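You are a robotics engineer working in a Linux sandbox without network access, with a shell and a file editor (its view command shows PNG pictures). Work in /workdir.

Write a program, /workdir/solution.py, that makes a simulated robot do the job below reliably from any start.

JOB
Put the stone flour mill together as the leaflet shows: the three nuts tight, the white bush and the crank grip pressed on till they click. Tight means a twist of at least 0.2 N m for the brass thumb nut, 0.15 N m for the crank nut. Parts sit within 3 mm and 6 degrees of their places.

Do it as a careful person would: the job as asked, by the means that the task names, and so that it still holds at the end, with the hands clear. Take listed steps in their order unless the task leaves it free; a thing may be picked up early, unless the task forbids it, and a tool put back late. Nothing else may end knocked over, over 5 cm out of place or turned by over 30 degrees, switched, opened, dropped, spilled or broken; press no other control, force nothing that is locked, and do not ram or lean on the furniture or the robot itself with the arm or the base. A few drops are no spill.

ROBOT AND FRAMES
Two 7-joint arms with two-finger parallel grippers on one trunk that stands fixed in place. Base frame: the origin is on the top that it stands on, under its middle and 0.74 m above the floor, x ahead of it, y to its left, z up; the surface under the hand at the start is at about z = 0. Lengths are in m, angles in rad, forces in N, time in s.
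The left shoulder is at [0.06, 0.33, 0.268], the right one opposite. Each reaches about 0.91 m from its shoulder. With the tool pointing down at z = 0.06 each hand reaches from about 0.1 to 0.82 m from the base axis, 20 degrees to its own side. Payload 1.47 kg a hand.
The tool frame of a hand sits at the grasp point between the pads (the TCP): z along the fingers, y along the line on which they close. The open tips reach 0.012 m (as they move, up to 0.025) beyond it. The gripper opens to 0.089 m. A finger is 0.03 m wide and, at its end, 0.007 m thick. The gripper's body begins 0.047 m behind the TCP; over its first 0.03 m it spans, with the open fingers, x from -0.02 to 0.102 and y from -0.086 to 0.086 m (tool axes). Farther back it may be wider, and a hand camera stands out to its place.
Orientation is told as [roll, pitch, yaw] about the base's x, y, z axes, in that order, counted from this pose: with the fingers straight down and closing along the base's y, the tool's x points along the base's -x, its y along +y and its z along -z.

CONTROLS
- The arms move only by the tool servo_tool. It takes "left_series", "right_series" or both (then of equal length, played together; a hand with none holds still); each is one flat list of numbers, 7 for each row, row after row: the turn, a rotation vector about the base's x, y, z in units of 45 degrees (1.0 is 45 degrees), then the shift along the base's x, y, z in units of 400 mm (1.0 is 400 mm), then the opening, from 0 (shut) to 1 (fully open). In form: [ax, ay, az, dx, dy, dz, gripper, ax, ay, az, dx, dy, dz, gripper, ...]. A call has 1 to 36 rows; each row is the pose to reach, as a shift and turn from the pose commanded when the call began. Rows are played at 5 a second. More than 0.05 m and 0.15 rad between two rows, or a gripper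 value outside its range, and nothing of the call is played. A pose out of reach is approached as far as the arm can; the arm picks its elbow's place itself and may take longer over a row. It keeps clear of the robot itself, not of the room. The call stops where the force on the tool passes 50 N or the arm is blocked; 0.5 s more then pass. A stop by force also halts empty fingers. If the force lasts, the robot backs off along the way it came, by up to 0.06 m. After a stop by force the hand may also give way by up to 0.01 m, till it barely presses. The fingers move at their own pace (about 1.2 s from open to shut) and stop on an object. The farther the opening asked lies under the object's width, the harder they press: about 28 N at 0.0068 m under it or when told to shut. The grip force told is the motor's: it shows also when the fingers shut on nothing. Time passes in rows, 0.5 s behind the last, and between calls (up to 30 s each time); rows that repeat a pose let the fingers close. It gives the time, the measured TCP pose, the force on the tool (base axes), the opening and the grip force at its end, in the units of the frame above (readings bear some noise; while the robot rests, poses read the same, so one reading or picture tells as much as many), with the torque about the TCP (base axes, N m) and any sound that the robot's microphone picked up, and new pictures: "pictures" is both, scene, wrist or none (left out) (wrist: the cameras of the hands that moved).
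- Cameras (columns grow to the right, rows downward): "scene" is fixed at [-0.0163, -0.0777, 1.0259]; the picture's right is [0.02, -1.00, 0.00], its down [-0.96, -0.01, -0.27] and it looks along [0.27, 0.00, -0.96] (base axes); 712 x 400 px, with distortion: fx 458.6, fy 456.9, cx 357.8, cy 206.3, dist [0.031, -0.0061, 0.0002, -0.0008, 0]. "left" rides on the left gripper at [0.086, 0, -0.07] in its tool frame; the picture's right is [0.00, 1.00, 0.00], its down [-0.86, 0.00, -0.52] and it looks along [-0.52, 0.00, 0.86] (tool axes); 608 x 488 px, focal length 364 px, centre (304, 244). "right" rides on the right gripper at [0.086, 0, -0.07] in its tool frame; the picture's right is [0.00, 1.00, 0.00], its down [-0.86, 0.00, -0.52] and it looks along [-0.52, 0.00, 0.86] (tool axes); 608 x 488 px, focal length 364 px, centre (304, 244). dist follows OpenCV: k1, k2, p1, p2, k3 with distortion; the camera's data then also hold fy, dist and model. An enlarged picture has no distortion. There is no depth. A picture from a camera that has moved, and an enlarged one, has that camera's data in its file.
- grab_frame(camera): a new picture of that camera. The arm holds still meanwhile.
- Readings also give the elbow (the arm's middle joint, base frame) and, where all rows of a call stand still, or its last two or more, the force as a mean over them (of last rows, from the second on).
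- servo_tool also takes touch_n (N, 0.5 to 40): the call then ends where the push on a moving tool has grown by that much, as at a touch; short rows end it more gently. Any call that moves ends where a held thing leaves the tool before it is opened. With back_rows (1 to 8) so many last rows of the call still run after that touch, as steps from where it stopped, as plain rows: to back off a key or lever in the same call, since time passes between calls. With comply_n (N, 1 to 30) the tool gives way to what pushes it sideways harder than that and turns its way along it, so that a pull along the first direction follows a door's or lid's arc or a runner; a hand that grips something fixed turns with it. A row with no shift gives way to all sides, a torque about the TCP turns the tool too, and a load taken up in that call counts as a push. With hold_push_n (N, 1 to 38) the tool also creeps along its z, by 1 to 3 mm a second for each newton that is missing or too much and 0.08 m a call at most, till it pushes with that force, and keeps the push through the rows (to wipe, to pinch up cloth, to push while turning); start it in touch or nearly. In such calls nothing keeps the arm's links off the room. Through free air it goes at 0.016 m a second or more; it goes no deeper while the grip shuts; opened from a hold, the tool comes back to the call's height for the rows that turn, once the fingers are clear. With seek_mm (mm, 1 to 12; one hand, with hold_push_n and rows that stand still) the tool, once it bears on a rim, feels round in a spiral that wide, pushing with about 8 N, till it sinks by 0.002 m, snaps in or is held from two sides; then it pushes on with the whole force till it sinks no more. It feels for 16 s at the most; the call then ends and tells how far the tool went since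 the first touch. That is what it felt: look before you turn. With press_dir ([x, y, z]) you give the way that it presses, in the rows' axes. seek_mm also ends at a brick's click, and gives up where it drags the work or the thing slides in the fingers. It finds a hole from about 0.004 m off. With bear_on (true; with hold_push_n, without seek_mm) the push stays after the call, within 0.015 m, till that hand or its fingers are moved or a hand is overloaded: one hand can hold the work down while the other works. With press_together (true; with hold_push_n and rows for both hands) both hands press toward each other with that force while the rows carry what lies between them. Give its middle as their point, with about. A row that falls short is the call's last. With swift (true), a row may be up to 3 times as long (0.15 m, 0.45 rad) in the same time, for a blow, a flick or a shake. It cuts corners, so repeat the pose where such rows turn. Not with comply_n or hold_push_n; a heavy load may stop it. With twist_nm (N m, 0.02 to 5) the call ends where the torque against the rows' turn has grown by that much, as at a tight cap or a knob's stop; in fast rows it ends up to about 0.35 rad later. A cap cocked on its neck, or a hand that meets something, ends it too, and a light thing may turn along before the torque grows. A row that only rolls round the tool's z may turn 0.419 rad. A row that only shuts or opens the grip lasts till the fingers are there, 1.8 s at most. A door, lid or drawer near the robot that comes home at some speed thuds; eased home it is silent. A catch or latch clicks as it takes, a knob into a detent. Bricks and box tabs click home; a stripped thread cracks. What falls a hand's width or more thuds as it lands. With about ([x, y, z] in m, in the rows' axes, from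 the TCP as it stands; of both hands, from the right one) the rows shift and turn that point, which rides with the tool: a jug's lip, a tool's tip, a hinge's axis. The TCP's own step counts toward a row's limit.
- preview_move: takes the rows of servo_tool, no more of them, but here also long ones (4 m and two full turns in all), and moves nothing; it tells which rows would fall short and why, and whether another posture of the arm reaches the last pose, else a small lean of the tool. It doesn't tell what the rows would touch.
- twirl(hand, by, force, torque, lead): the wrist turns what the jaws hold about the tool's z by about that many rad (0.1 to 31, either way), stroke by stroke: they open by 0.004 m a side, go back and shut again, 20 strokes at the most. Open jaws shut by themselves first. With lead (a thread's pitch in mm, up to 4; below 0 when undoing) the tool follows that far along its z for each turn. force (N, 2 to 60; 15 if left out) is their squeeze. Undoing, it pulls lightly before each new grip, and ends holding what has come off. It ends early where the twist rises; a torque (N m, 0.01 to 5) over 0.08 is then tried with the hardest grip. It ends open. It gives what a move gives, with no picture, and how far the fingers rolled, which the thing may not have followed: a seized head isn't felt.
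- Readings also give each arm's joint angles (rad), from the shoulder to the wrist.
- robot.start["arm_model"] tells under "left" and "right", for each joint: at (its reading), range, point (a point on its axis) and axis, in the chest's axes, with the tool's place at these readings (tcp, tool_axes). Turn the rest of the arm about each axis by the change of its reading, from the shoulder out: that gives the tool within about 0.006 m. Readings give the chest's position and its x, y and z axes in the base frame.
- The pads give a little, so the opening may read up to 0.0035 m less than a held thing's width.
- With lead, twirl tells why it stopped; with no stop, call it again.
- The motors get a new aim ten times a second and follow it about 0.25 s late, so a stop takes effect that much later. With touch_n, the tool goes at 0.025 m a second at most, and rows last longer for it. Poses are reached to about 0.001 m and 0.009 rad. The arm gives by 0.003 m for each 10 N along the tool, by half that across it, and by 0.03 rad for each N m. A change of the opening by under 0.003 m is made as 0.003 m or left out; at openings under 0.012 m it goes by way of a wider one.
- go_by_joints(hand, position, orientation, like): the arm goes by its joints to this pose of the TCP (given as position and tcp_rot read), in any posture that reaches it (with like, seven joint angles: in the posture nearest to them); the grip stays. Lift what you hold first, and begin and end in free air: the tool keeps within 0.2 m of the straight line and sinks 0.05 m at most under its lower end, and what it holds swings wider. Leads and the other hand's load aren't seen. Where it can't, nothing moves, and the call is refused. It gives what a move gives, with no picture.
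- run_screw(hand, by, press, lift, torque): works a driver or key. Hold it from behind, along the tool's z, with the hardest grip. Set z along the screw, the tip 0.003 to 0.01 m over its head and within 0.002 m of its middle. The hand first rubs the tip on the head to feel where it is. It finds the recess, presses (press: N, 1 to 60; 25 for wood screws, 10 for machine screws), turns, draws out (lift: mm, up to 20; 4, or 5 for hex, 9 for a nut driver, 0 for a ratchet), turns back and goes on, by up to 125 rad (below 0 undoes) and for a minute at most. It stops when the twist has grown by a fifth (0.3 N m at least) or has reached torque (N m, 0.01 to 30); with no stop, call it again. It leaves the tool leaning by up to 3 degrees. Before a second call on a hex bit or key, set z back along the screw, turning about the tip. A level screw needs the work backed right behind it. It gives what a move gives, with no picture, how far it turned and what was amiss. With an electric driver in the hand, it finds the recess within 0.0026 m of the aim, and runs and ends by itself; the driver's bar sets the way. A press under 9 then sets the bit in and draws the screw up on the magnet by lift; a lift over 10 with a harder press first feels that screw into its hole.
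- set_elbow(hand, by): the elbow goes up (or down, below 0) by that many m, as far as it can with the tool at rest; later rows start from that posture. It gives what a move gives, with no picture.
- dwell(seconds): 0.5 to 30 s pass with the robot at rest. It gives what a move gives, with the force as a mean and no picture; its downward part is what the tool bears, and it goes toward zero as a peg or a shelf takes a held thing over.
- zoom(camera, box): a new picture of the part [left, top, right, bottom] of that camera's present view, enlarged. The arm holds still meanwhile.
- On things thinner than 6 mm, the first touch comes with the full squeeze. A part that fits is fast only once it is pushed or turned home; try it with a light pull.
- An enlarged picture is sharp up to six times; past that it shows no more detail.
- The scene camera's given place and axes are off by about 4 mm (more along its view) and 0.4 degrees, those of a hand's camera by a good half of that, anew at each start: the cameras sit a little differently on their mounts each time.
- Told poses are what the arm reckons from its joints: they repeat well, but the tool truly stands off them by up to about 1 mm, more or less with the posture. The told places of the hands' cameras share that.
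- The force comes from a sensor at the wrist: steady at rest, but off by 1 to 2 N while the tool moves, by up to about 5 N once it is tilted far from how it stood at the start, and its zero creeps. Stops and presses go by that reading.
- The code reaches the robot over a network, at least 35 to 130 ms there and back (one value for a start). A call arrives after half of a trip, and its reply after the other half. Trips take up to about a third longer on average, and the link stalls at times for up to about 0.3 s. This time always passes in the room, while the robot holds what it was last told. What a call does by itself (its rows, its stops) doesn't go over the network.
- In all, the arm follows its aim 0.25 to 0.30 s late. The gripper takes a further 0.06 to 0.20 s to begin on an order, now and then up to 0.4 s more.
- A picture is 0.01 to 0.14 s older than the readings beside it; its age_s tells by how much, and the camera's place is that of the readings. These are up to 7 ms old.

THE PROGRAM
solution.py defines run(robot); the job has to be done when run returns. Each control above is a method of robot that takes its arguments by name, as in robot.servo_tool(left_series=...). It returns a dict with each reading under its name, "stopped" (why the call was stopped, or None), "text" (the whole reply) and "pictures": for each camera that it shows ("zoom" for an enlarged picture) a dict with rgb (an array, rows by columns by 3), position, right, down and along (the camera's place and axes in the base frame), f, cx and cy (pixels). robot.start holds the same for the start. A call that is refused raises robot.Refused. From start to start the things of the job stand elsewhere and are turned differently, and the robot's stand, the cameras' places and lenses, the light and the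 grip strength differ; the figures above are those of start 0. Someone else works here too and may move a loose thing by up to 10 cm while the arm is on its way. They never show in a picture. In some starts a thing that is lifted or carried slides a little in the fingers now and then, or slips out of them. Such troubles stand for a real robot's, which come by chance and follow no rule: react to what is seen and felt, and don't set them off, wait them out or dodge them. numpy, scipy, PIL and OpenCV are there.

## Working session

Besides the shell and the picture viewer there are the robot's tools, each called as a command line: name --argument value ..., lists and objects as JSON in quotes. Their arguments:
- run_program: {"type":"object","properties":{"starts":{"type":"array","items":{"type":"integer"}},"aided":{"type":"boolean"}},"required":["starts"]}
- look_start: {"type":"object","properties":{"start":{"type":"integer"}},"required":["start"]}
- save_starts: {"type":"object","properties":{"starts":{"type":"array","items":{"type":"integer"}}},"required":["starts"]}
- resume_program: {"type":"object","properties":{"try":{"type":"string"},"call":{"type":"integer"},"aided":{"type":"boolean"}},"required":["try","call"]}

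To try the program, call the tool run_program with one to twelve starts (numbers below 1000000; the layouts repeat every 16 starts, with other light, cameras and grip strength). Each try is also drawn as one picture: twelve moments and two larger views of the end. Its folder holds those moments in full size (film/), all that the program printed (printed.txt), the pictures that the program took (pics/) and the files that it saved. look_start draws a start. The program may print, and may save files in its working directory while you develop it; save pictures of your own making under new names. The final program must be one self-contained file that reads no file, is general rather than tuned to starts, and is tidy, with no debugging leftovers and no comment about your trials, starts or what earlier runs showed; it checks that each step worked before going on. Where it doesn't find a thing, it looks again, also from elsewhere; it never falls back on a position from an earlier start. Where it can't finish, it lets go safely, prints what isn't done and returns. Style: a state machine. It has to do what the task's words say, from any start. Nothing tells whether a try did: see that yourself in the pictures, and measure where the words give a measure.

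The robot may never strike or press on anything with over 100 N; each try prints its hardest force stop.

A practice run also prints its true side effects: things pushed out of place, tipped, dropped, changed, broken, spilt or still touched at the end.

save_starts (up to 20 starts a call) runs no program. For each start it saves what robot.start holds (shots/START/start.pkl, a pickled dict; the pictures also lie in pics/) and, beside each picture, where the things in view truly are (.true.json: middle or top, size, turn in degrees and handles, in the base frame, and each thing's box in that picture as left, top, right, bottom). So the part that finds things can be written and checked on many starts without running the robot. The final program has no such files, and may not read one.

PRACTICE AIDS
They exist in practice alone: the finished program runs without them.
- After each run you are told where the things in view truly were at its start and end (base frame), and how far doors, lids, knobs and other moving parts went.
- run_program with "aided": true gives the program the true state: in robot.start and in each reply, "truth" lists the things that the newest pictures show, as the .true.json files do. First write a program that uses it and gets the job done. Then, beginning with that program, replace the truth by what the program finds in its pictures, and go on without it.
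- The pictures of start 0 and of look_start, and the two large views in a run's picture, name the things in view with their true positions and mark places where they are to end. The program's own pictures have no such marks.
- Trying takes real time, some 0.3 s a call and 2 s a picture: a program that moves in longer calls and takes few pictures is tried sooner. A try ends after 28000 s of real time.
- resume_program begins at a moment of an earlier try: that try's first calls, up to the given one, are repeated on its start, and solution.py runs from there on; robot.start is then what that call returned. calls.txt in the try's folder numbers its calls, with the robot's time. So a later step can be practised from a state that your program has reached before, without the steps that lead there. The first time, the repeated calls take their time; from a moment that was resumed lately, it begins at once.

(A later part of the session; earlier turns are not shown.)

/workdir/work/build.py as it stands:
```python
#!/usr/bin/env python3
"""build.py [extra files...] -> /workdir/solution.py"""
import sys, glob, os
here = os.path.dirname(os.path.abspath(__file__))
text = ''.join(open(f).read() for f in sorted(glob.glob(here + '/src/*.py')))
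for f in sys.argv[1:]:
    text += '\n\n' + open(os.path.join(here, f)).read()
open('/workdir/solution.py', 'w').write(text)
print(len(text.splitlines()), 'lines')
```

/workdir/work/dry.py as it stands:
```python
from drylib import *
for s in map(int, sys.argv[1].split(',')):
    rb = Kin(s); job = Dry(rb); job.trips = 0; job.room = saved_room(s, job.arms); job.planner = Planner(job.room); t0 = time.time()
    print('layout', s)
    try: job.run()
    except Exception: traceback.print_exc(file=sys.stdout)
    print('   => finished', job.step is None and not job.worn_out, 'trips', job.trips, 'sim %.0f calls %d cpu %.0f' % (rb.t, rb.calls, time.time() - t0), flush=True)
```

```bash
cd /workdir/work; (timeout 550 python3 dry.py 0,1,2,3,4,5,6,7 > d1.txt 2>&1 &) ; timeout 550 python3 dry.py 8,9,10,11,12,13,14,15 > d2.txt 2>&1; sleep 20; cat d1.txt d2.txt | cut -c1-200
```

```text
layout 0
   cork pad: cork pad right from [0.13 0.04] to SEAT ease 0.37 w 47 lean 0.00 cpu 0
   drawer: pillar right from [ 0.32 -0.08] to (array([ 0.18, -0.04]), 0) ease 1.21 w 18 lean 0.00 cpu 1
   drawer: pillar right from [ 0.32 -0.14] to (array([ 0.18, -0.1 ]), 30) ease 1.18 w 18 lean 0.00 cpu 1
   drawer: drawer right from [ 0.19 -0.29] to (array([ 0.28, -0.31]), 150) ease 1.17 w 4 lean 0.40 cpu 1
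   drawer: drawer left from [ 0.26 -0.33] to SEAT ease 0.40 w 58 lean 0.00 cpu 0
   bed stone: bed stone left from [0.17 0.27] to (array([0.23, 0.17]), -90) ease 1.14 w 48 lean 0.60 cpu 0
   runner stone: runner stone right from [0.1  0.16] to (array([0.17, 0.12]), 30) ease 1.17 w 48 lean 0.40 cpu 1
   brass nut: brass nut right from [ 0.08 -0.09] to SEAT ease 0.25 w 25 lean 0.00 cpu 0
Traceback (most recent call last):
  File "/workdir/work/dry.py", line 5, in <module>
    try: job.run()
         ~~~~~~~^^
  File "/workdir/work/src/h_job.py", line 38, in run
    state = getattr(self, state.name.lower())()
  File "/workdir/work/src/h_job.py", line 344, in locate
    self.sight_lean(arm, thing)
    ~~~~~~~~~~~~~~~^^^^^^^^^^^^
  File "/workdir/work/src/h_job.py", line 136, in sight_lean
    head = self.measure_head(shaft, upright, view, 0.016)
  File "/workdir/work/src/h_job.py", line 125, in measure_head
    return fit_model(HEAD.solids, guess, [view.cut(guess(HEAD.corners), search + 4 * MM)], freedom,
                                          ^^^^^^^^
AttributeError: 'NoneType' object has no attribute 'cut'
   => finished False trips 18 sim 413 calls 245 cpu 11
layout 1
   drawer: brass nut right from [0.26 0.04] to (array([0.3 , 0.15]), 0) ease 1.16 w 25 lean 0.00 cpu 1
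   drawer: bush right from [ 0.24 -0.04] to (array([ 0.23, -0.12]), -60) ease 1.18 w 27 lean 0.00 cpu 1
   drawer: drawer right from [ 0.12 -0.01] to (array([0.22, 0.17]), 60) ease 1.13 w 58 lean 0.40 cpu 0
   bed stone: bed stone left from [0.05 0.16] to (array([0.1 , 0.14]), 30) ease 1.13 w 48 lean 0.40 cpu 1
   bed stone: bed stone right from [0.1  0.14] to SEAT ease 0.43 w 48 lean 0.00 cpu 0
   runner stone: runner stone left from [0.58 0.12] to (array([0.58, 0.14]), 0) ease 1.15 w 48 lean 0.40 cpu 1
   pillar: pillar left from [ 0.49 -0.04] to SEAT ease 0.27 w 18 lean 0.00 cpu 0
   bridge: bridge left from [0.26 0.35] to (array([0.28, 0.3 ]), -30) ease 1.17 w 59 lean 0.20 cpu 0
   brass nut: brass nut right from [ 0.06 -0.14] to (array([ 0.12, -0.1 ]), -30) ease 1.13 w 25 lean 0.40 cpu 1
Traceback (most recent call last):
  File "/workdir/work/dry.py", line 5, in <module>
    try: job.run()
         ~~~~~~~^^
  File "/workdir/work/src/h_job.py", line 38, in run
    state = getattr(self, state.name.lower())()
  File "/workdir/work/src/h_job.py", line 344, in locate
    self.sight_lean(arm, thing)
    ~~~~~~~~~~~~~~~^^^^^^^^^^^^
  File "/workdir/work/src/h_job.py", line 136, in sight_lean
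    head = self.measure_head(shaft, upright, view, 0.016)
  File "/workdir/work/src/h_job.py", line 125, in measure_head
    return fit_model(HEAD.solids, guess, [view.cut(guess(HEAD.corners), search + 4 * MM)], freedom,
                                          ^^^^^^^^
AttributeError: 'NoneType' object has no attribute 'cut'
   => finished False trips 20 sim 461 calls 273 cpu 13
layout 2
   pillar: pillar right from [ 0.14 -0.2 ] to (array([ 0.23, -0.07]), 30) ease 1.11 w 18 lean 0.40 cpu 1
   pillar: pillar right from [ 0.13 -0.25] to (array([ 0.23, -0.09]), -30) ease 1.13 w 18 lean 0.60 cpu 0
   casing: casing left from [0.2  0.26] to (array([0.25, 0.22]), 0) ease 1.18 w 60 lean 0.40 cpu 1
   brass nut: brass nut left from [ 0.51 -0.3 ] to (array([ 0.41, -0.1 ]), 30) ease 0.92 w 25 lean 0.60 cpu 1
Traceback (most recent call last):
  File "/workdir/work/dry.py", line 5, in <module>
    try: job.run()
         ~~~~~~~^^
  File "/workdir/work/src/h_job.py", line 38, in run
    state = getattr(self, state.name.lower())()
  File "/workdir/work/src/h_job.py", line 344, in locate
    self.sight_lean(arm, thing)
    ~~~~~~~~~~~~~~~^^^^^^^^^^^^
  File "/workdir/work/src/h_job.py", line 136, in sight_lean
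    head = self.measure_head(shaft, upright, view, 0.016)
  File "/workdir/work/src/h_job.py", line 125, in measure_head
    return fit_model(HEAD.solids, guess, [view.cut(guess(HEAD.corners), search + 4 * MM)], freedom,
                                          ^^^^^^^^
AttributeError: 'NoneType' object has no attribute 'cut'
   => finished False trips 17 sim 384 calls 230 cpu 10
layout 3
   cork pad: base right from [ 0.35 -0.08] to (array([ 0.32, -0.05]), 114) ease 1.24 w 8 lean 0.00 cpu 2
   cork pad: base right from [ 0.31 -0.05] to (array([ 0.3 , -0.03]), 114) ease 1.24 w 8 lean 0.00 cpu 1
   cork pad: cork pad left from [0.16 0.27] to (array([0.25, 0.22]), 0) ease 1.12 w 47 lean 0.60 cpu 1
   drawer: casing right from [0.42 0.08] to (array([0.34, 0.17]), 30) ease 1.24 w 60 lean 0.00 cpu 1
Traceback (most recent call last):
  File "/workdir/work/dry.py", line 5, in <module>
    try: job.run()
         ~~~~~~~^^
  File "/workdir/work/src/h_job.py", line 38, in run
    state = getattr(self, state.name.lower())()
  File "/workdir/work/src/h_job.py", line 344, in locate
    self.sight_lean(arm, thing)
    ~~~~~~~~~~~~~~~^^^^^^^^^^^^
  File "/workdir/work/src/h_job.py", line 136, in sight_lean
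    head = self.measure_head(shaft, upright, view, 0.016)
  File "/workdir/work/src/h_job.py", line 125, in measure_head
    return fit_model(HEAD.solids, guess, [view.cut(guess(HEAD.corners), search + 4 * MM)], freedom,
                                          ^^^^^^^^
AttributeError: 'NoneType' object has no attribute 'cut'
   => finished False trips 17 sim 377 calls 229 cpu 11
layout 4
   drawer: washer right from [0.27 0.06] to (array([0.31, 0.15]), -90) ease 1.04 w 22 lean 0.00 cpu 1
   bed stone: bed stone left from [0.2  0.23] to (array([0.22, 0.18]), -30) ease 0.98 w 48 lean 0.40 cpu 1
   pillar: pillar right from [ 0.21 -0.34] to (array([ 0.28, -0.15]), 60) ease 1.17 w 18 lean 0.40 cpu 1
   brass nut: brass nut right from [ 0.17 -0.25] to (array([ 0.23, -0.15]), 0) ease 1.16 w 25 lean 0.60 cpu 1
Traceback (most recent call last):
  File "/workdir/work/dry.py", line 5, in <module>
    try: job.run()
         ~~~~~~~^^
  File "/workdir/work/src/h_job.py", line 38, in run
    state = getattr(self, state.name.lower())()
  File "/workdir/work/src/h_job.py", line 344, in locate
    self.sight_lean(arm, thing)
    ~~~~~~~~~~~~~~~^^^^^^^^^^^^
  File "/workdir/work/src/h_job.py", line 136, in sight_lean
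    head = self.measure_head(shaft, upright, view, 0.016)
  File "/workdir/work/src/h_job.py", line 125, in measure_head
    return fit_model(HEAD.solids, guess, [view.cut(guess(HEAD.corners), search + 4 * MM)], freedom,
                                          ^^^^^^^^
AttributeError: 'NoneType' object has no attribute 'cut'
   => finished False trips 17 sim 380 calls 232 cpu 9
layout 5
   cork pad: base right from [0.22 0.07] to (array([0.25, 0.07]), -171) ease 1.24 w 8 lean 0.00 cpu 1
   spring: spring left from [0.07 0.22] to (array([0.1, 0.1]), -120) ease 0.61 w 14 lean 0.60 cpu 1
   runner stone: runner stone left from [0.2  0.33] to (array([0.26, 0.25]), -30) ease 1.14 w 48 lean 0.60 cpu 2
   pillar: pillar right from [0.11 0.01] to (array([ 0.14, -0.01]), 0) ease 0.21 w 18 lean 0.20 cpu 1
   brass nut: brass nut right from [ 0.19 -0.22] to (array([ 0.22, -0.12]), 30) ease 1.11 w 25 lean 0.40 cpu 1
Traceback (most recent call last):
  File "/workdir/work/dry.py", line 5, in <module>
    try: job.run()
         ~~~~~~~^^
  File "/workdir/work/src/h_job.py", line 38, in run
    state = getattr(self, state.name.lower())()
  File "/workdir/work/src/h_job.py", line 344, in locate
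    self.sight_lean(arm, thing)
    ~~~~~~~~~~~~~~~^^^^^^^^^^^^
  File "/workdir/work/src/h_job.py", line 136, in sight_lean
    head = self.measure_head(shaft, upright, view, 0.016)
  File "/workdir/work/src/h_job.py", line 125, in measure_head
    return fit_model(HEAD.solids, guess, [view.cut(guess(HEAD.corners), search + 4 * MM)], freedom,
                                          ^^^^^^^^
AttributeError: 'NoneType' object has no attribute 'cut'
   => finished False trips 18 sim 413 calls 240 cpu 18
layout 6
   cork pad: base right from [ 0.58 -0.13] to (array([ 0.57, -0.1 ]), 9) ease 1.24 w 8 lean 0.00 cpu 2
   bridge: bridge right from [ 0.2  -0.22] to (array([ 0.23, -0.22]), 60) ease 1.18 w 59 lean 0.40 cpu 0
   brass nut: brass nut right from [ 0.16 -0.43] to (array([ 0.36, -0.26]), 0) ease 1.12 w 25 lean 0.40 cpu 1
Traceback (most recent call last):
  File "/workdir/work/dry.py", line 5, in <module>
    try: job.run()
         ~~~~~~~^^
  File "/workdir/work/src/h_job.py", line 38, in run
    state = getattr(self, state.name.lower())()
  File "/workdir/work/src/h_job.py", line 344, in locate
    self.sight_lean(arm, thing)
    ~~~~~~~~~~~~~~~^^^^^^^^^^^^
  File "/workdir/work/src/h_job.py", line 136, in sight_lean
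    head = self.measure_head(shaft, upright, view, 0.016)
  File "/workdir/work/src/h_job.py", line 125, in measure_head
    return fit_model(HEAD.solids, guess, [view.cut(guess(HEAD.corners), search + 4 * MM)], freedom,
                                          ^^^^^^^^
AttributeError: 'NoneType' object has no attribute 'cut'
   => finished False trips 16 sim 352 calls 211 cpu 10
layout 7
   cork pad: cork pad right from [ 0.12 -0.01] to (array([0.12, 0.09]), -30) ease 0.86 w 47 lean 0.40 cpu 1
   drawer: casing left from [ 0.23 -0.05] to (array([ 0.25, -0.22]), 0) ease 0.97 w 60 lean 0.00 cpu 1
   drawer: drawer right from [ 0.08 -0.14] to (array([0.14, 0.13]), 120) ease 0.47 w 4 lean 0.20 cpu 0
   bed stone: bed stone left from [0.2  0.28] to (array([0.23, 0.22]), -30) ease 1.17 w 48 lean 0.40 cpu 0
   pillar: pillar right from [ 0.48 -0.14] to SEAT ease 0.36 w 18 lean 0.00 cpu 0
   brass nut: brass nut right from [ 0.2  -0.31] to (array([ 0.25, -0.23]), 0) ease 1.16 w 25 lean 0.40 cpu 0
Traceback (most recent call last):
  File "/workdir/work/dry.py", line 5, in <module>
    try: job.run()
         ~~~~~~~^^
  File "/workdir/work/src/h_job.py", line 38, in run
    state = getattr(self, state.name.lower())()
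  File "/workdir/work/src/h_job.py", line 344, in locate
    self.sight_lean(arm, thing)
    ~~~~~~~~~~~~~~~^^^^^^^^^^^^
  File "/workdir/work/src/h_job.py", line 136, in sight_lean
    head = self.measure_head(shaft, upright, view, 0.016)
  File "/workdir/work/src/h_job.py", line 125, in measure_head
    return fit_model(HEAD.solids, guess, [view.cut(guess(HEAD.corners), search + 4 * MM)], freedom,
                                          ^^^^^^^^
AttributeError: 'NoneType' object has no attribute 'cut'
   => finished False trips 18 sim 447 calls 264 cpu 12
layout 8
   drawer: runner stone left from [0.26 0.17] to (array([0.34, 0.31]), 30) ease 1.11 w 48 lean 0.00 cpu 1
   drawer: spring left from [0.2  0.22] to (array([0.2, 0.3]), 30) ease 0.79 w 14 lean 0.40 cpu 0
   drawer: drawer left from [ 0.14 -0.16] to SEAT ease 0.17 w 58 lean 0.00 cpu 0
   spring: spring left from [0.2 0.3] to (array([0.2 , 0.18]), -30) ease 1.12 w 14 lean 0.40 cpu 1
   bed stone: bed stone left from [0.14 0.24] to (array([0.18, 0.15]), 0) ease 1.14 w 48 lean 0.60 cpu 1
   casing: casing left from [0.17 0.46] to (array([0.34, 0.31]), 0) ease 1.19 w 60 lean 0.40 cpu 1
   hopper: hopper left from [ 0.12 -0.  ] to SEAT ease 0.21 w 60 lean 0.00 cpu 0
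Traceback (most recent call last):
  File "/workdir/work/dry.py", line 5, in <module>
    try: job.run()
         ~~~~~~~^^
  File "/workdir/work/src/h_job.py", line 38, in run
    state = getattr(self, state.name.lower())()
  File "/workdir/work/src/h_job.py", line 344, in locate
    self.sight_lean(arm, thing)
    ~~~~~~~~~~~~~~~^^^^^^^^^^^^
  File "/workdir/work/src/h_job.py", line 136, in sight_lean
    head = self.measure_head(shaft, upright, view, 0.016)
  File "/workdir/work/src/h_job.py", line 125, in measure_head
    return fit_model(HEAD.solids, guess, [view.cut(guess(HEAD.corners), search + 4 * MM)], freedom,
                                          ^^^^^^^^
AttributeError: 'NoneType' object has no attribute 'cut'
   => finished False trips 18 sim 430 calls 255 cpu 11
layout 9
   drawer: spring right from [0.19 0.14] to (array([0.28, 0.25]), 120) ease 0.90 w 14 lean 0.00 cpu 1
   drawer: drawer right from [ 0.15 -0.09] to SEAT ease 0.27 w 58 lean 0.00 cpu 0
   pillar: pillar left from [ 0.52 -0.09] to (array([0.39, 0.01]), 30) ease 0.88 w 18 lean 0.60 cpu 2
   casing: casing left from [0.25 0.36] to (array([0.26, 0.3 ]), 30) ease 1.22 w 60 lean 0.40 cpu 1
   casing: casing right from [0.26 0.3 ] to SEAT ease 0.36 w 60 lean 0.00 cpu 0
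Traceback (most recent call last):
  File "/workdir/work/dry.py", line 5, in <module>
    try: job.run()
         ~~~~~~~^^
  File "/workdir/work/src/h_job.py", line 38, in run
    state = getattr(self, state.name.lower())()
  File "/workdir/work/src/h_job.py", line 344, in locate
    self.sight_lean(arm, thing)
    ~~~~~~~~~~~~~~~^^^^^^^^^^^^
  File "/workdir/work/src/h_job.py", line 136, in sight_lean
    head = self.measure_head(shaft, upright, view, 0.016)
  File "/workdir/work/src/h_job.py", line 125, in measure_head
    return fit_model(HEAD.solids, guess, [view.cut(guess(HEAD.corners), search + 4 * MM)], freedom,
                                          ^^^^^^^^
AttributeError: 'NoneType' object has no attribute 'cut'
   => finished False trips 16 sim 406 calls 240 cpu 14
layout 10
   drawer: crank nut left from [0.41 0.21] to (array([0.44, 0.28]), 0) ease 1.22 w 27 lean 0.00 cpu 1
   casing: casing left from [0.21 0.31] to (array([0.25, 0.23]), -30) ease 1.18 w 60 lean 0.40 cpu 1
   bridge: bridge left from [0.66 0.27] to (array([0.58, 0.22]), 90) ease 0.46 w 59 lean 0.40 cpu 0
   brass nut: brass nut left from [ 0.13 -0.01] to (array([0.18, 0.01]), -30) ease 1.17 w 25 lean 0.40 cpu 1
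Traceback (most recent call last):
  File "/workdir/work/dry.py", line 5, in <module>
    try: job.run()
         ~~~~~~~^^
  File "/workdir/work/src/h_job.py", line 38, in run
    state = getattr(self, state.name.lower())()
  File "/workdir/work/src/h_job.py", line 344, in locate
    self.sight_lean(arm, thing)
    ~~~~~~~~~~~~~~~^^^^^^^^^^^^
  File "/workdir/work/src/h_job.py", line 136, in sight_lean
    head = self.measure_head(shaft, upright, view, 0.016)
  File "/workdir/work/src/h_job.py", line 125, in measure_head
    return fit_model(HEAD.solids, guess, [view.cut(guess(HEAD.corners), search + 4 * MM)], freedom,
                                          ^^^^^^^^
AttributeError: 'NoneType' object has no attribute 'cut'
   => finished False trips 17 sim 390 calls 237 cpu 13
layout 11
   cork pad: drawer right from [ 0.24 -0.1 ] to (array([0.33, 0.07]), -90) ease 1.20 w 58 lean 0.00 cpu 1
   cork pad: base right from [ 0.08 -0.16] to (array([ 0.13, -0.14]), -153) ease 1.17 w 8 lean 0.40 cpu 0
   cork pad: base right from [ 0.14 -0.14] to (array([ 0.18, -0.12]), -153) ease 1.18 w 8 lean 0.20 cpu 0
   cork pad: base right from [ 0.19 -0.12] to (array([ 0.23, -0.1 ]), -153) ease 1.18 w 8 lean 0.00 cpu 1
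   drawer: brass nut right from [ 0.18 -0.01] to (array([ 0.36, -0.02]), -30) ease 1.19 w 25 lean 0.00 cpu 1
   runner stone: runner stone left from [0.17 0.26] to (array([0.18, 0.17]), -60) ease 0.92 w 48 lean 0.60 cpu 0
   pillar: pillar right from [ 0.22 -0.29] to (array([ 0.23, -0.2 ]), -60) ease 1.10 w 18 lean 0.40 cpu 1
Traceback (most recent call last):
  File "/workdir/work/dry.py", line 5, in <module>
    try: job.run()
         ~~~~~~~^^
  File "/workdir/work/src/h_job.py", line 38, in run
    state = getattr(self, state.name.lower())()
  File "/workdir/work/src/h_job.py", line 344, in locate
    self.sight_lean(arm, thing)
    ~~~~~~~~~~~~~~~^^^^^^^^^^^^
  File "/workdir/work/src/h_job.py", line 136, in sight_lean
    head = self.measure_head(shaft, upright, view, 0.016)
  File "/workdir/work/src/h_job.py", line 125, in measure_head
    return fit_model(HEAD.solids, guess, [view.cut(guess(HEAD.corners), search + 4 * MM)], freedom,
                                          ^^^^^^^^
AttributeError: 'NoneType' object has no attribute 'cut'
   => finished False trips 20 sim 438 calls 253 cpu 17
layout 12
   drawer: brass nut right from [ 0.14 -0.09] to (array([ 0.31, -0.22]), -60) ease 1.12 w 25 lean 0.00 cpu 1
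   runner stone: runner stone left from [0.67 0.09] to SEAT ease 0.41 w 48 lean 0.00 cpu 0
Traceback (most recent call last):
  File "/workdir/work/dry.py", line 5, in <module>
    try: job.run()
         ~~~~~~~^^
  File "/workdir/work/src/h_job.py", line 38, in run
    state = getattr(self, state.name.lower())()
  File "/workdir/work/src/h_job.py", line 344, in locate
    self.sight_lean(arm, thing)
    ~~~~~~~~~~~~~~~^^^^^^^^^^^^
  File "/workdir/work/src/h_job.py", line 136, in sight_lean
    head = self.measure_head(shaft, upright, view, 0.016)
  File "/workdir/work/src/h_job.py", line 125, in measure_head
    return fit_model(HEAD.solids, guess, [view.cut(guess(HEAD.corners), search + 4 * MM)], freedom,
                                          ^^^^^^^^
AttributeError: 'NoneType' object has no attribute 'cut'
   => finished False trips 14 sim 325 calls 201 cpu 7
layout 13
   cork pad: cork pad left from [0.14 0.25] to (array([0.25, 0.25]), 150) ease 0.79 w 47 lean 0.60 cpu 1
   cork pad: cork pad right from [0.25 0.25] to SEAT ease 0.48 w 47 lean 0.00 cpu 0
   drawer: brass nut right from [0.12 0.04] to (array([ 0.2 , -0.06]), -60) ease 1.10 w 25 lean 0.40 cpu 1
   drawer: lid right from [0.19 0.08] to (array([ 0.25, -0.12]), -30) ease 1.13 w 59 lean 0.00 cpu 1
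Traceback (most recent call last):
  File "/workdir/work/dry.py", line 5, in <module>
    try: job.run()
         ~~~~~~~^^
  File "/workdir/work/src/h_job.py", line 38, in run
    state = getattr(self, state.name.lower())()
  File "/workdir/work/src/h_job.py", line 344, in locate
    self.sight_lean(arm, thing)
    ~~~~~~~~~~~~~~~^^^^^^^^^^^^
  File "/workdir/work/src/h_job.py", line 136, in sight_lean
    head = self.measure_head(shaft, upright, view, 0.016)
  File "/workdir/work/src/h_job.py", line 125, in measure_head
    return fit_model(HEAD.solids, guess, [view.cut(guess(HEAD.corners), search + 4 * MM)], freedom,
                                          ^^^^^^^^
AttributeError: 'NoneType' object has no attribute 'cut'
   => finished False trips 16 sim 405 calls 243 cpu 10
layout 14
   drawer: hopper left from [ 0.21 -0.11] to (array([ 0.28, -0.25]), 60) ease 1.17 w 60 lean 0.00 cpu 1
   bed stone: bed stone right from [0.07 0.09] to (array([0.15, 0.06]), -30) ease 0.37 w 48 lean 0.20 cpu 1
   bridge: bridge left from [0.57 0.06] to SEAT ease 0.24 w 59 lean 0.00 cpu 0
   brass nut: brass nut right from [ 0.09 -0.21] to (array([ 0.17, -0.17]), 0) ease 1.16 w 25 lean 0.60 cpu 1
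   brass nut: brass nut left from [ 0.17 -0.17] to SEAT ease 0.35 w 25 lean 0.00 cpu 0
Traceback (most recent call last):
  File "/workdir/work/dry.py", line 5, in <module>
    try: job.run()
         ~~~~~~~^^
  File "/workdir/work/src/h_job.py", line 38, in run
    state = getattr(self, state.name.lower())()
  File "/workdir/work/src/h_job.py", line 344, in locate
    self.sight_lean(arm, thing)
    ~~~~~~~~~~~~~~~^^^^^^^^^^^^
  File "/workdir/work/src/h_job.py", line 136, in sight_lean
    head = self.measure_head(shaft, upright, view, 0.016)
  File "/workdir/work/src/h_job.py", line 125, in measure_head
    return fit_model(HEAD.solids, guess, [view.cut(guess(HEAD.corners), search + 4 * MM)], freedom,
                                          ^^^^^^^^
AttributeError: 'NoneType' object has no attribute 'cut'
   => finished False trips 16 sim 384 calls 232 cpu 10
layout 15
   drawer: casing left from [0.21 0.13] to (array([0.36, 0.06]), 30) ease 1.17 w 60 lean 0.00 cpu 1
   drawer: drawer left from [ 0.4  -0.28] to SEAT ease 0.44 w 58 lean 0.00 cpu 0
   spring: spring left from [0.21 0.28] to (array([0.2 , 0.15]), 30) ease 1.18 w 14 lean 0.40 cpu 1
   brass nut: brass nut right from [ 0.32 -0.  ] to SEAT ease 0.14 w 25 lean 0.00 cpu 0
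Traceback (most recent call last):
  File "/workdir/work/dry.py", line 5, in <module>
    try: job.run()
         ~~~~~~~^^
  File "/workdir/work/src/h_job.py", line 38, in run
    state = getattr(self, state.name.lower())()
  File "/workdir/work/src/h_job.py", line 344, in locate
    self.sight_lean(arm, thing)
    ~~~~~~~~~~~~~~~^^^^^^^^^^^^
  File "/workdir/work/src/h_job.py", line 136, in sight_lean
    head = self.measure_head(shaft, upright, view, 0.016)
  File "/workdir/work/src/h_job.py", line 125, in measure_head
    return fit_model(HEAD.solids, guess, [view.cut(guess(HEAD.corners), search + 4 * MM)], freedom,
                                          ^^^^^^^^
AttributeError: 'NoneType' object has no attribute 'cut'
   => finished False trips 15 sim 370 calls 219 cpu 9
```

```bash
cd /workdir/work; grep -n "def sight\b\|def sight(" drylib.py; echo "Dry.sight_lean = lambda *a: None" >> drylib.py; (timeout 550 python3 dry.py 0,1,2,3,4,5,6,7 > d1.txt 2>&1 &) ; timeout 550 python3 dry.py 8,9,10,11,12,13,14,15 > d2.txt 2>&1; sleep 25; cat d1.txt d2.txt | egrep "=>|Error|could not|no way" | cut -c1-200
```

```text
4:    def sight(self, arm, thing, search, turns=()): return True
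   => finished True trips 25 sim 664 calls 394 cpu 18
   => finished True trips 28 sim 741 calls 434 cpu 20
   => finished True trips 26 sim 711 calls 413 cpu 25
   => finished True trips 27 sim 668 calls 400 cpu 22
   => finished True trips 26 sim 674 calls 401 cpu 20
   => finished True trips 27 sim 691 calls 402 cpu 29
   => finished True trips 26 sim 675 calls 394 cpu 23
   => finished True trips 26 sim 714 calls 416 cpu 20
   => finished True trips 26 sim 678 calls 402 cpu 18
   => finished True trips 24 sim 683 calls 396 cpu 21
   => finished True trips 24 sim 631 calls 380 cpu 20
   => finished True trips 27 sim 673 calls 393 cpu 25
   => finished True trips 23 sim 590 calls 357 cpu 17
   => finished True trips 24 sim 676 calls 400 cpu 24
   => finished True trips 24 sim 650 calls 386 cpu 20
   => finished True trips 23 sim 611 calls 364 cpu 18
```

```bash
cd /workdir/work; python3 build.py devlog.py; python3 -m pyflakes /workdir/solution.py 2>&1 | head; grep -c inject /workdir/solution.py; df -h /workdir | tail -1
```

```text
2884 lines
python3.13: No module named pyflakes
0
/dev/vda        252G   19G   64G  23% /
```

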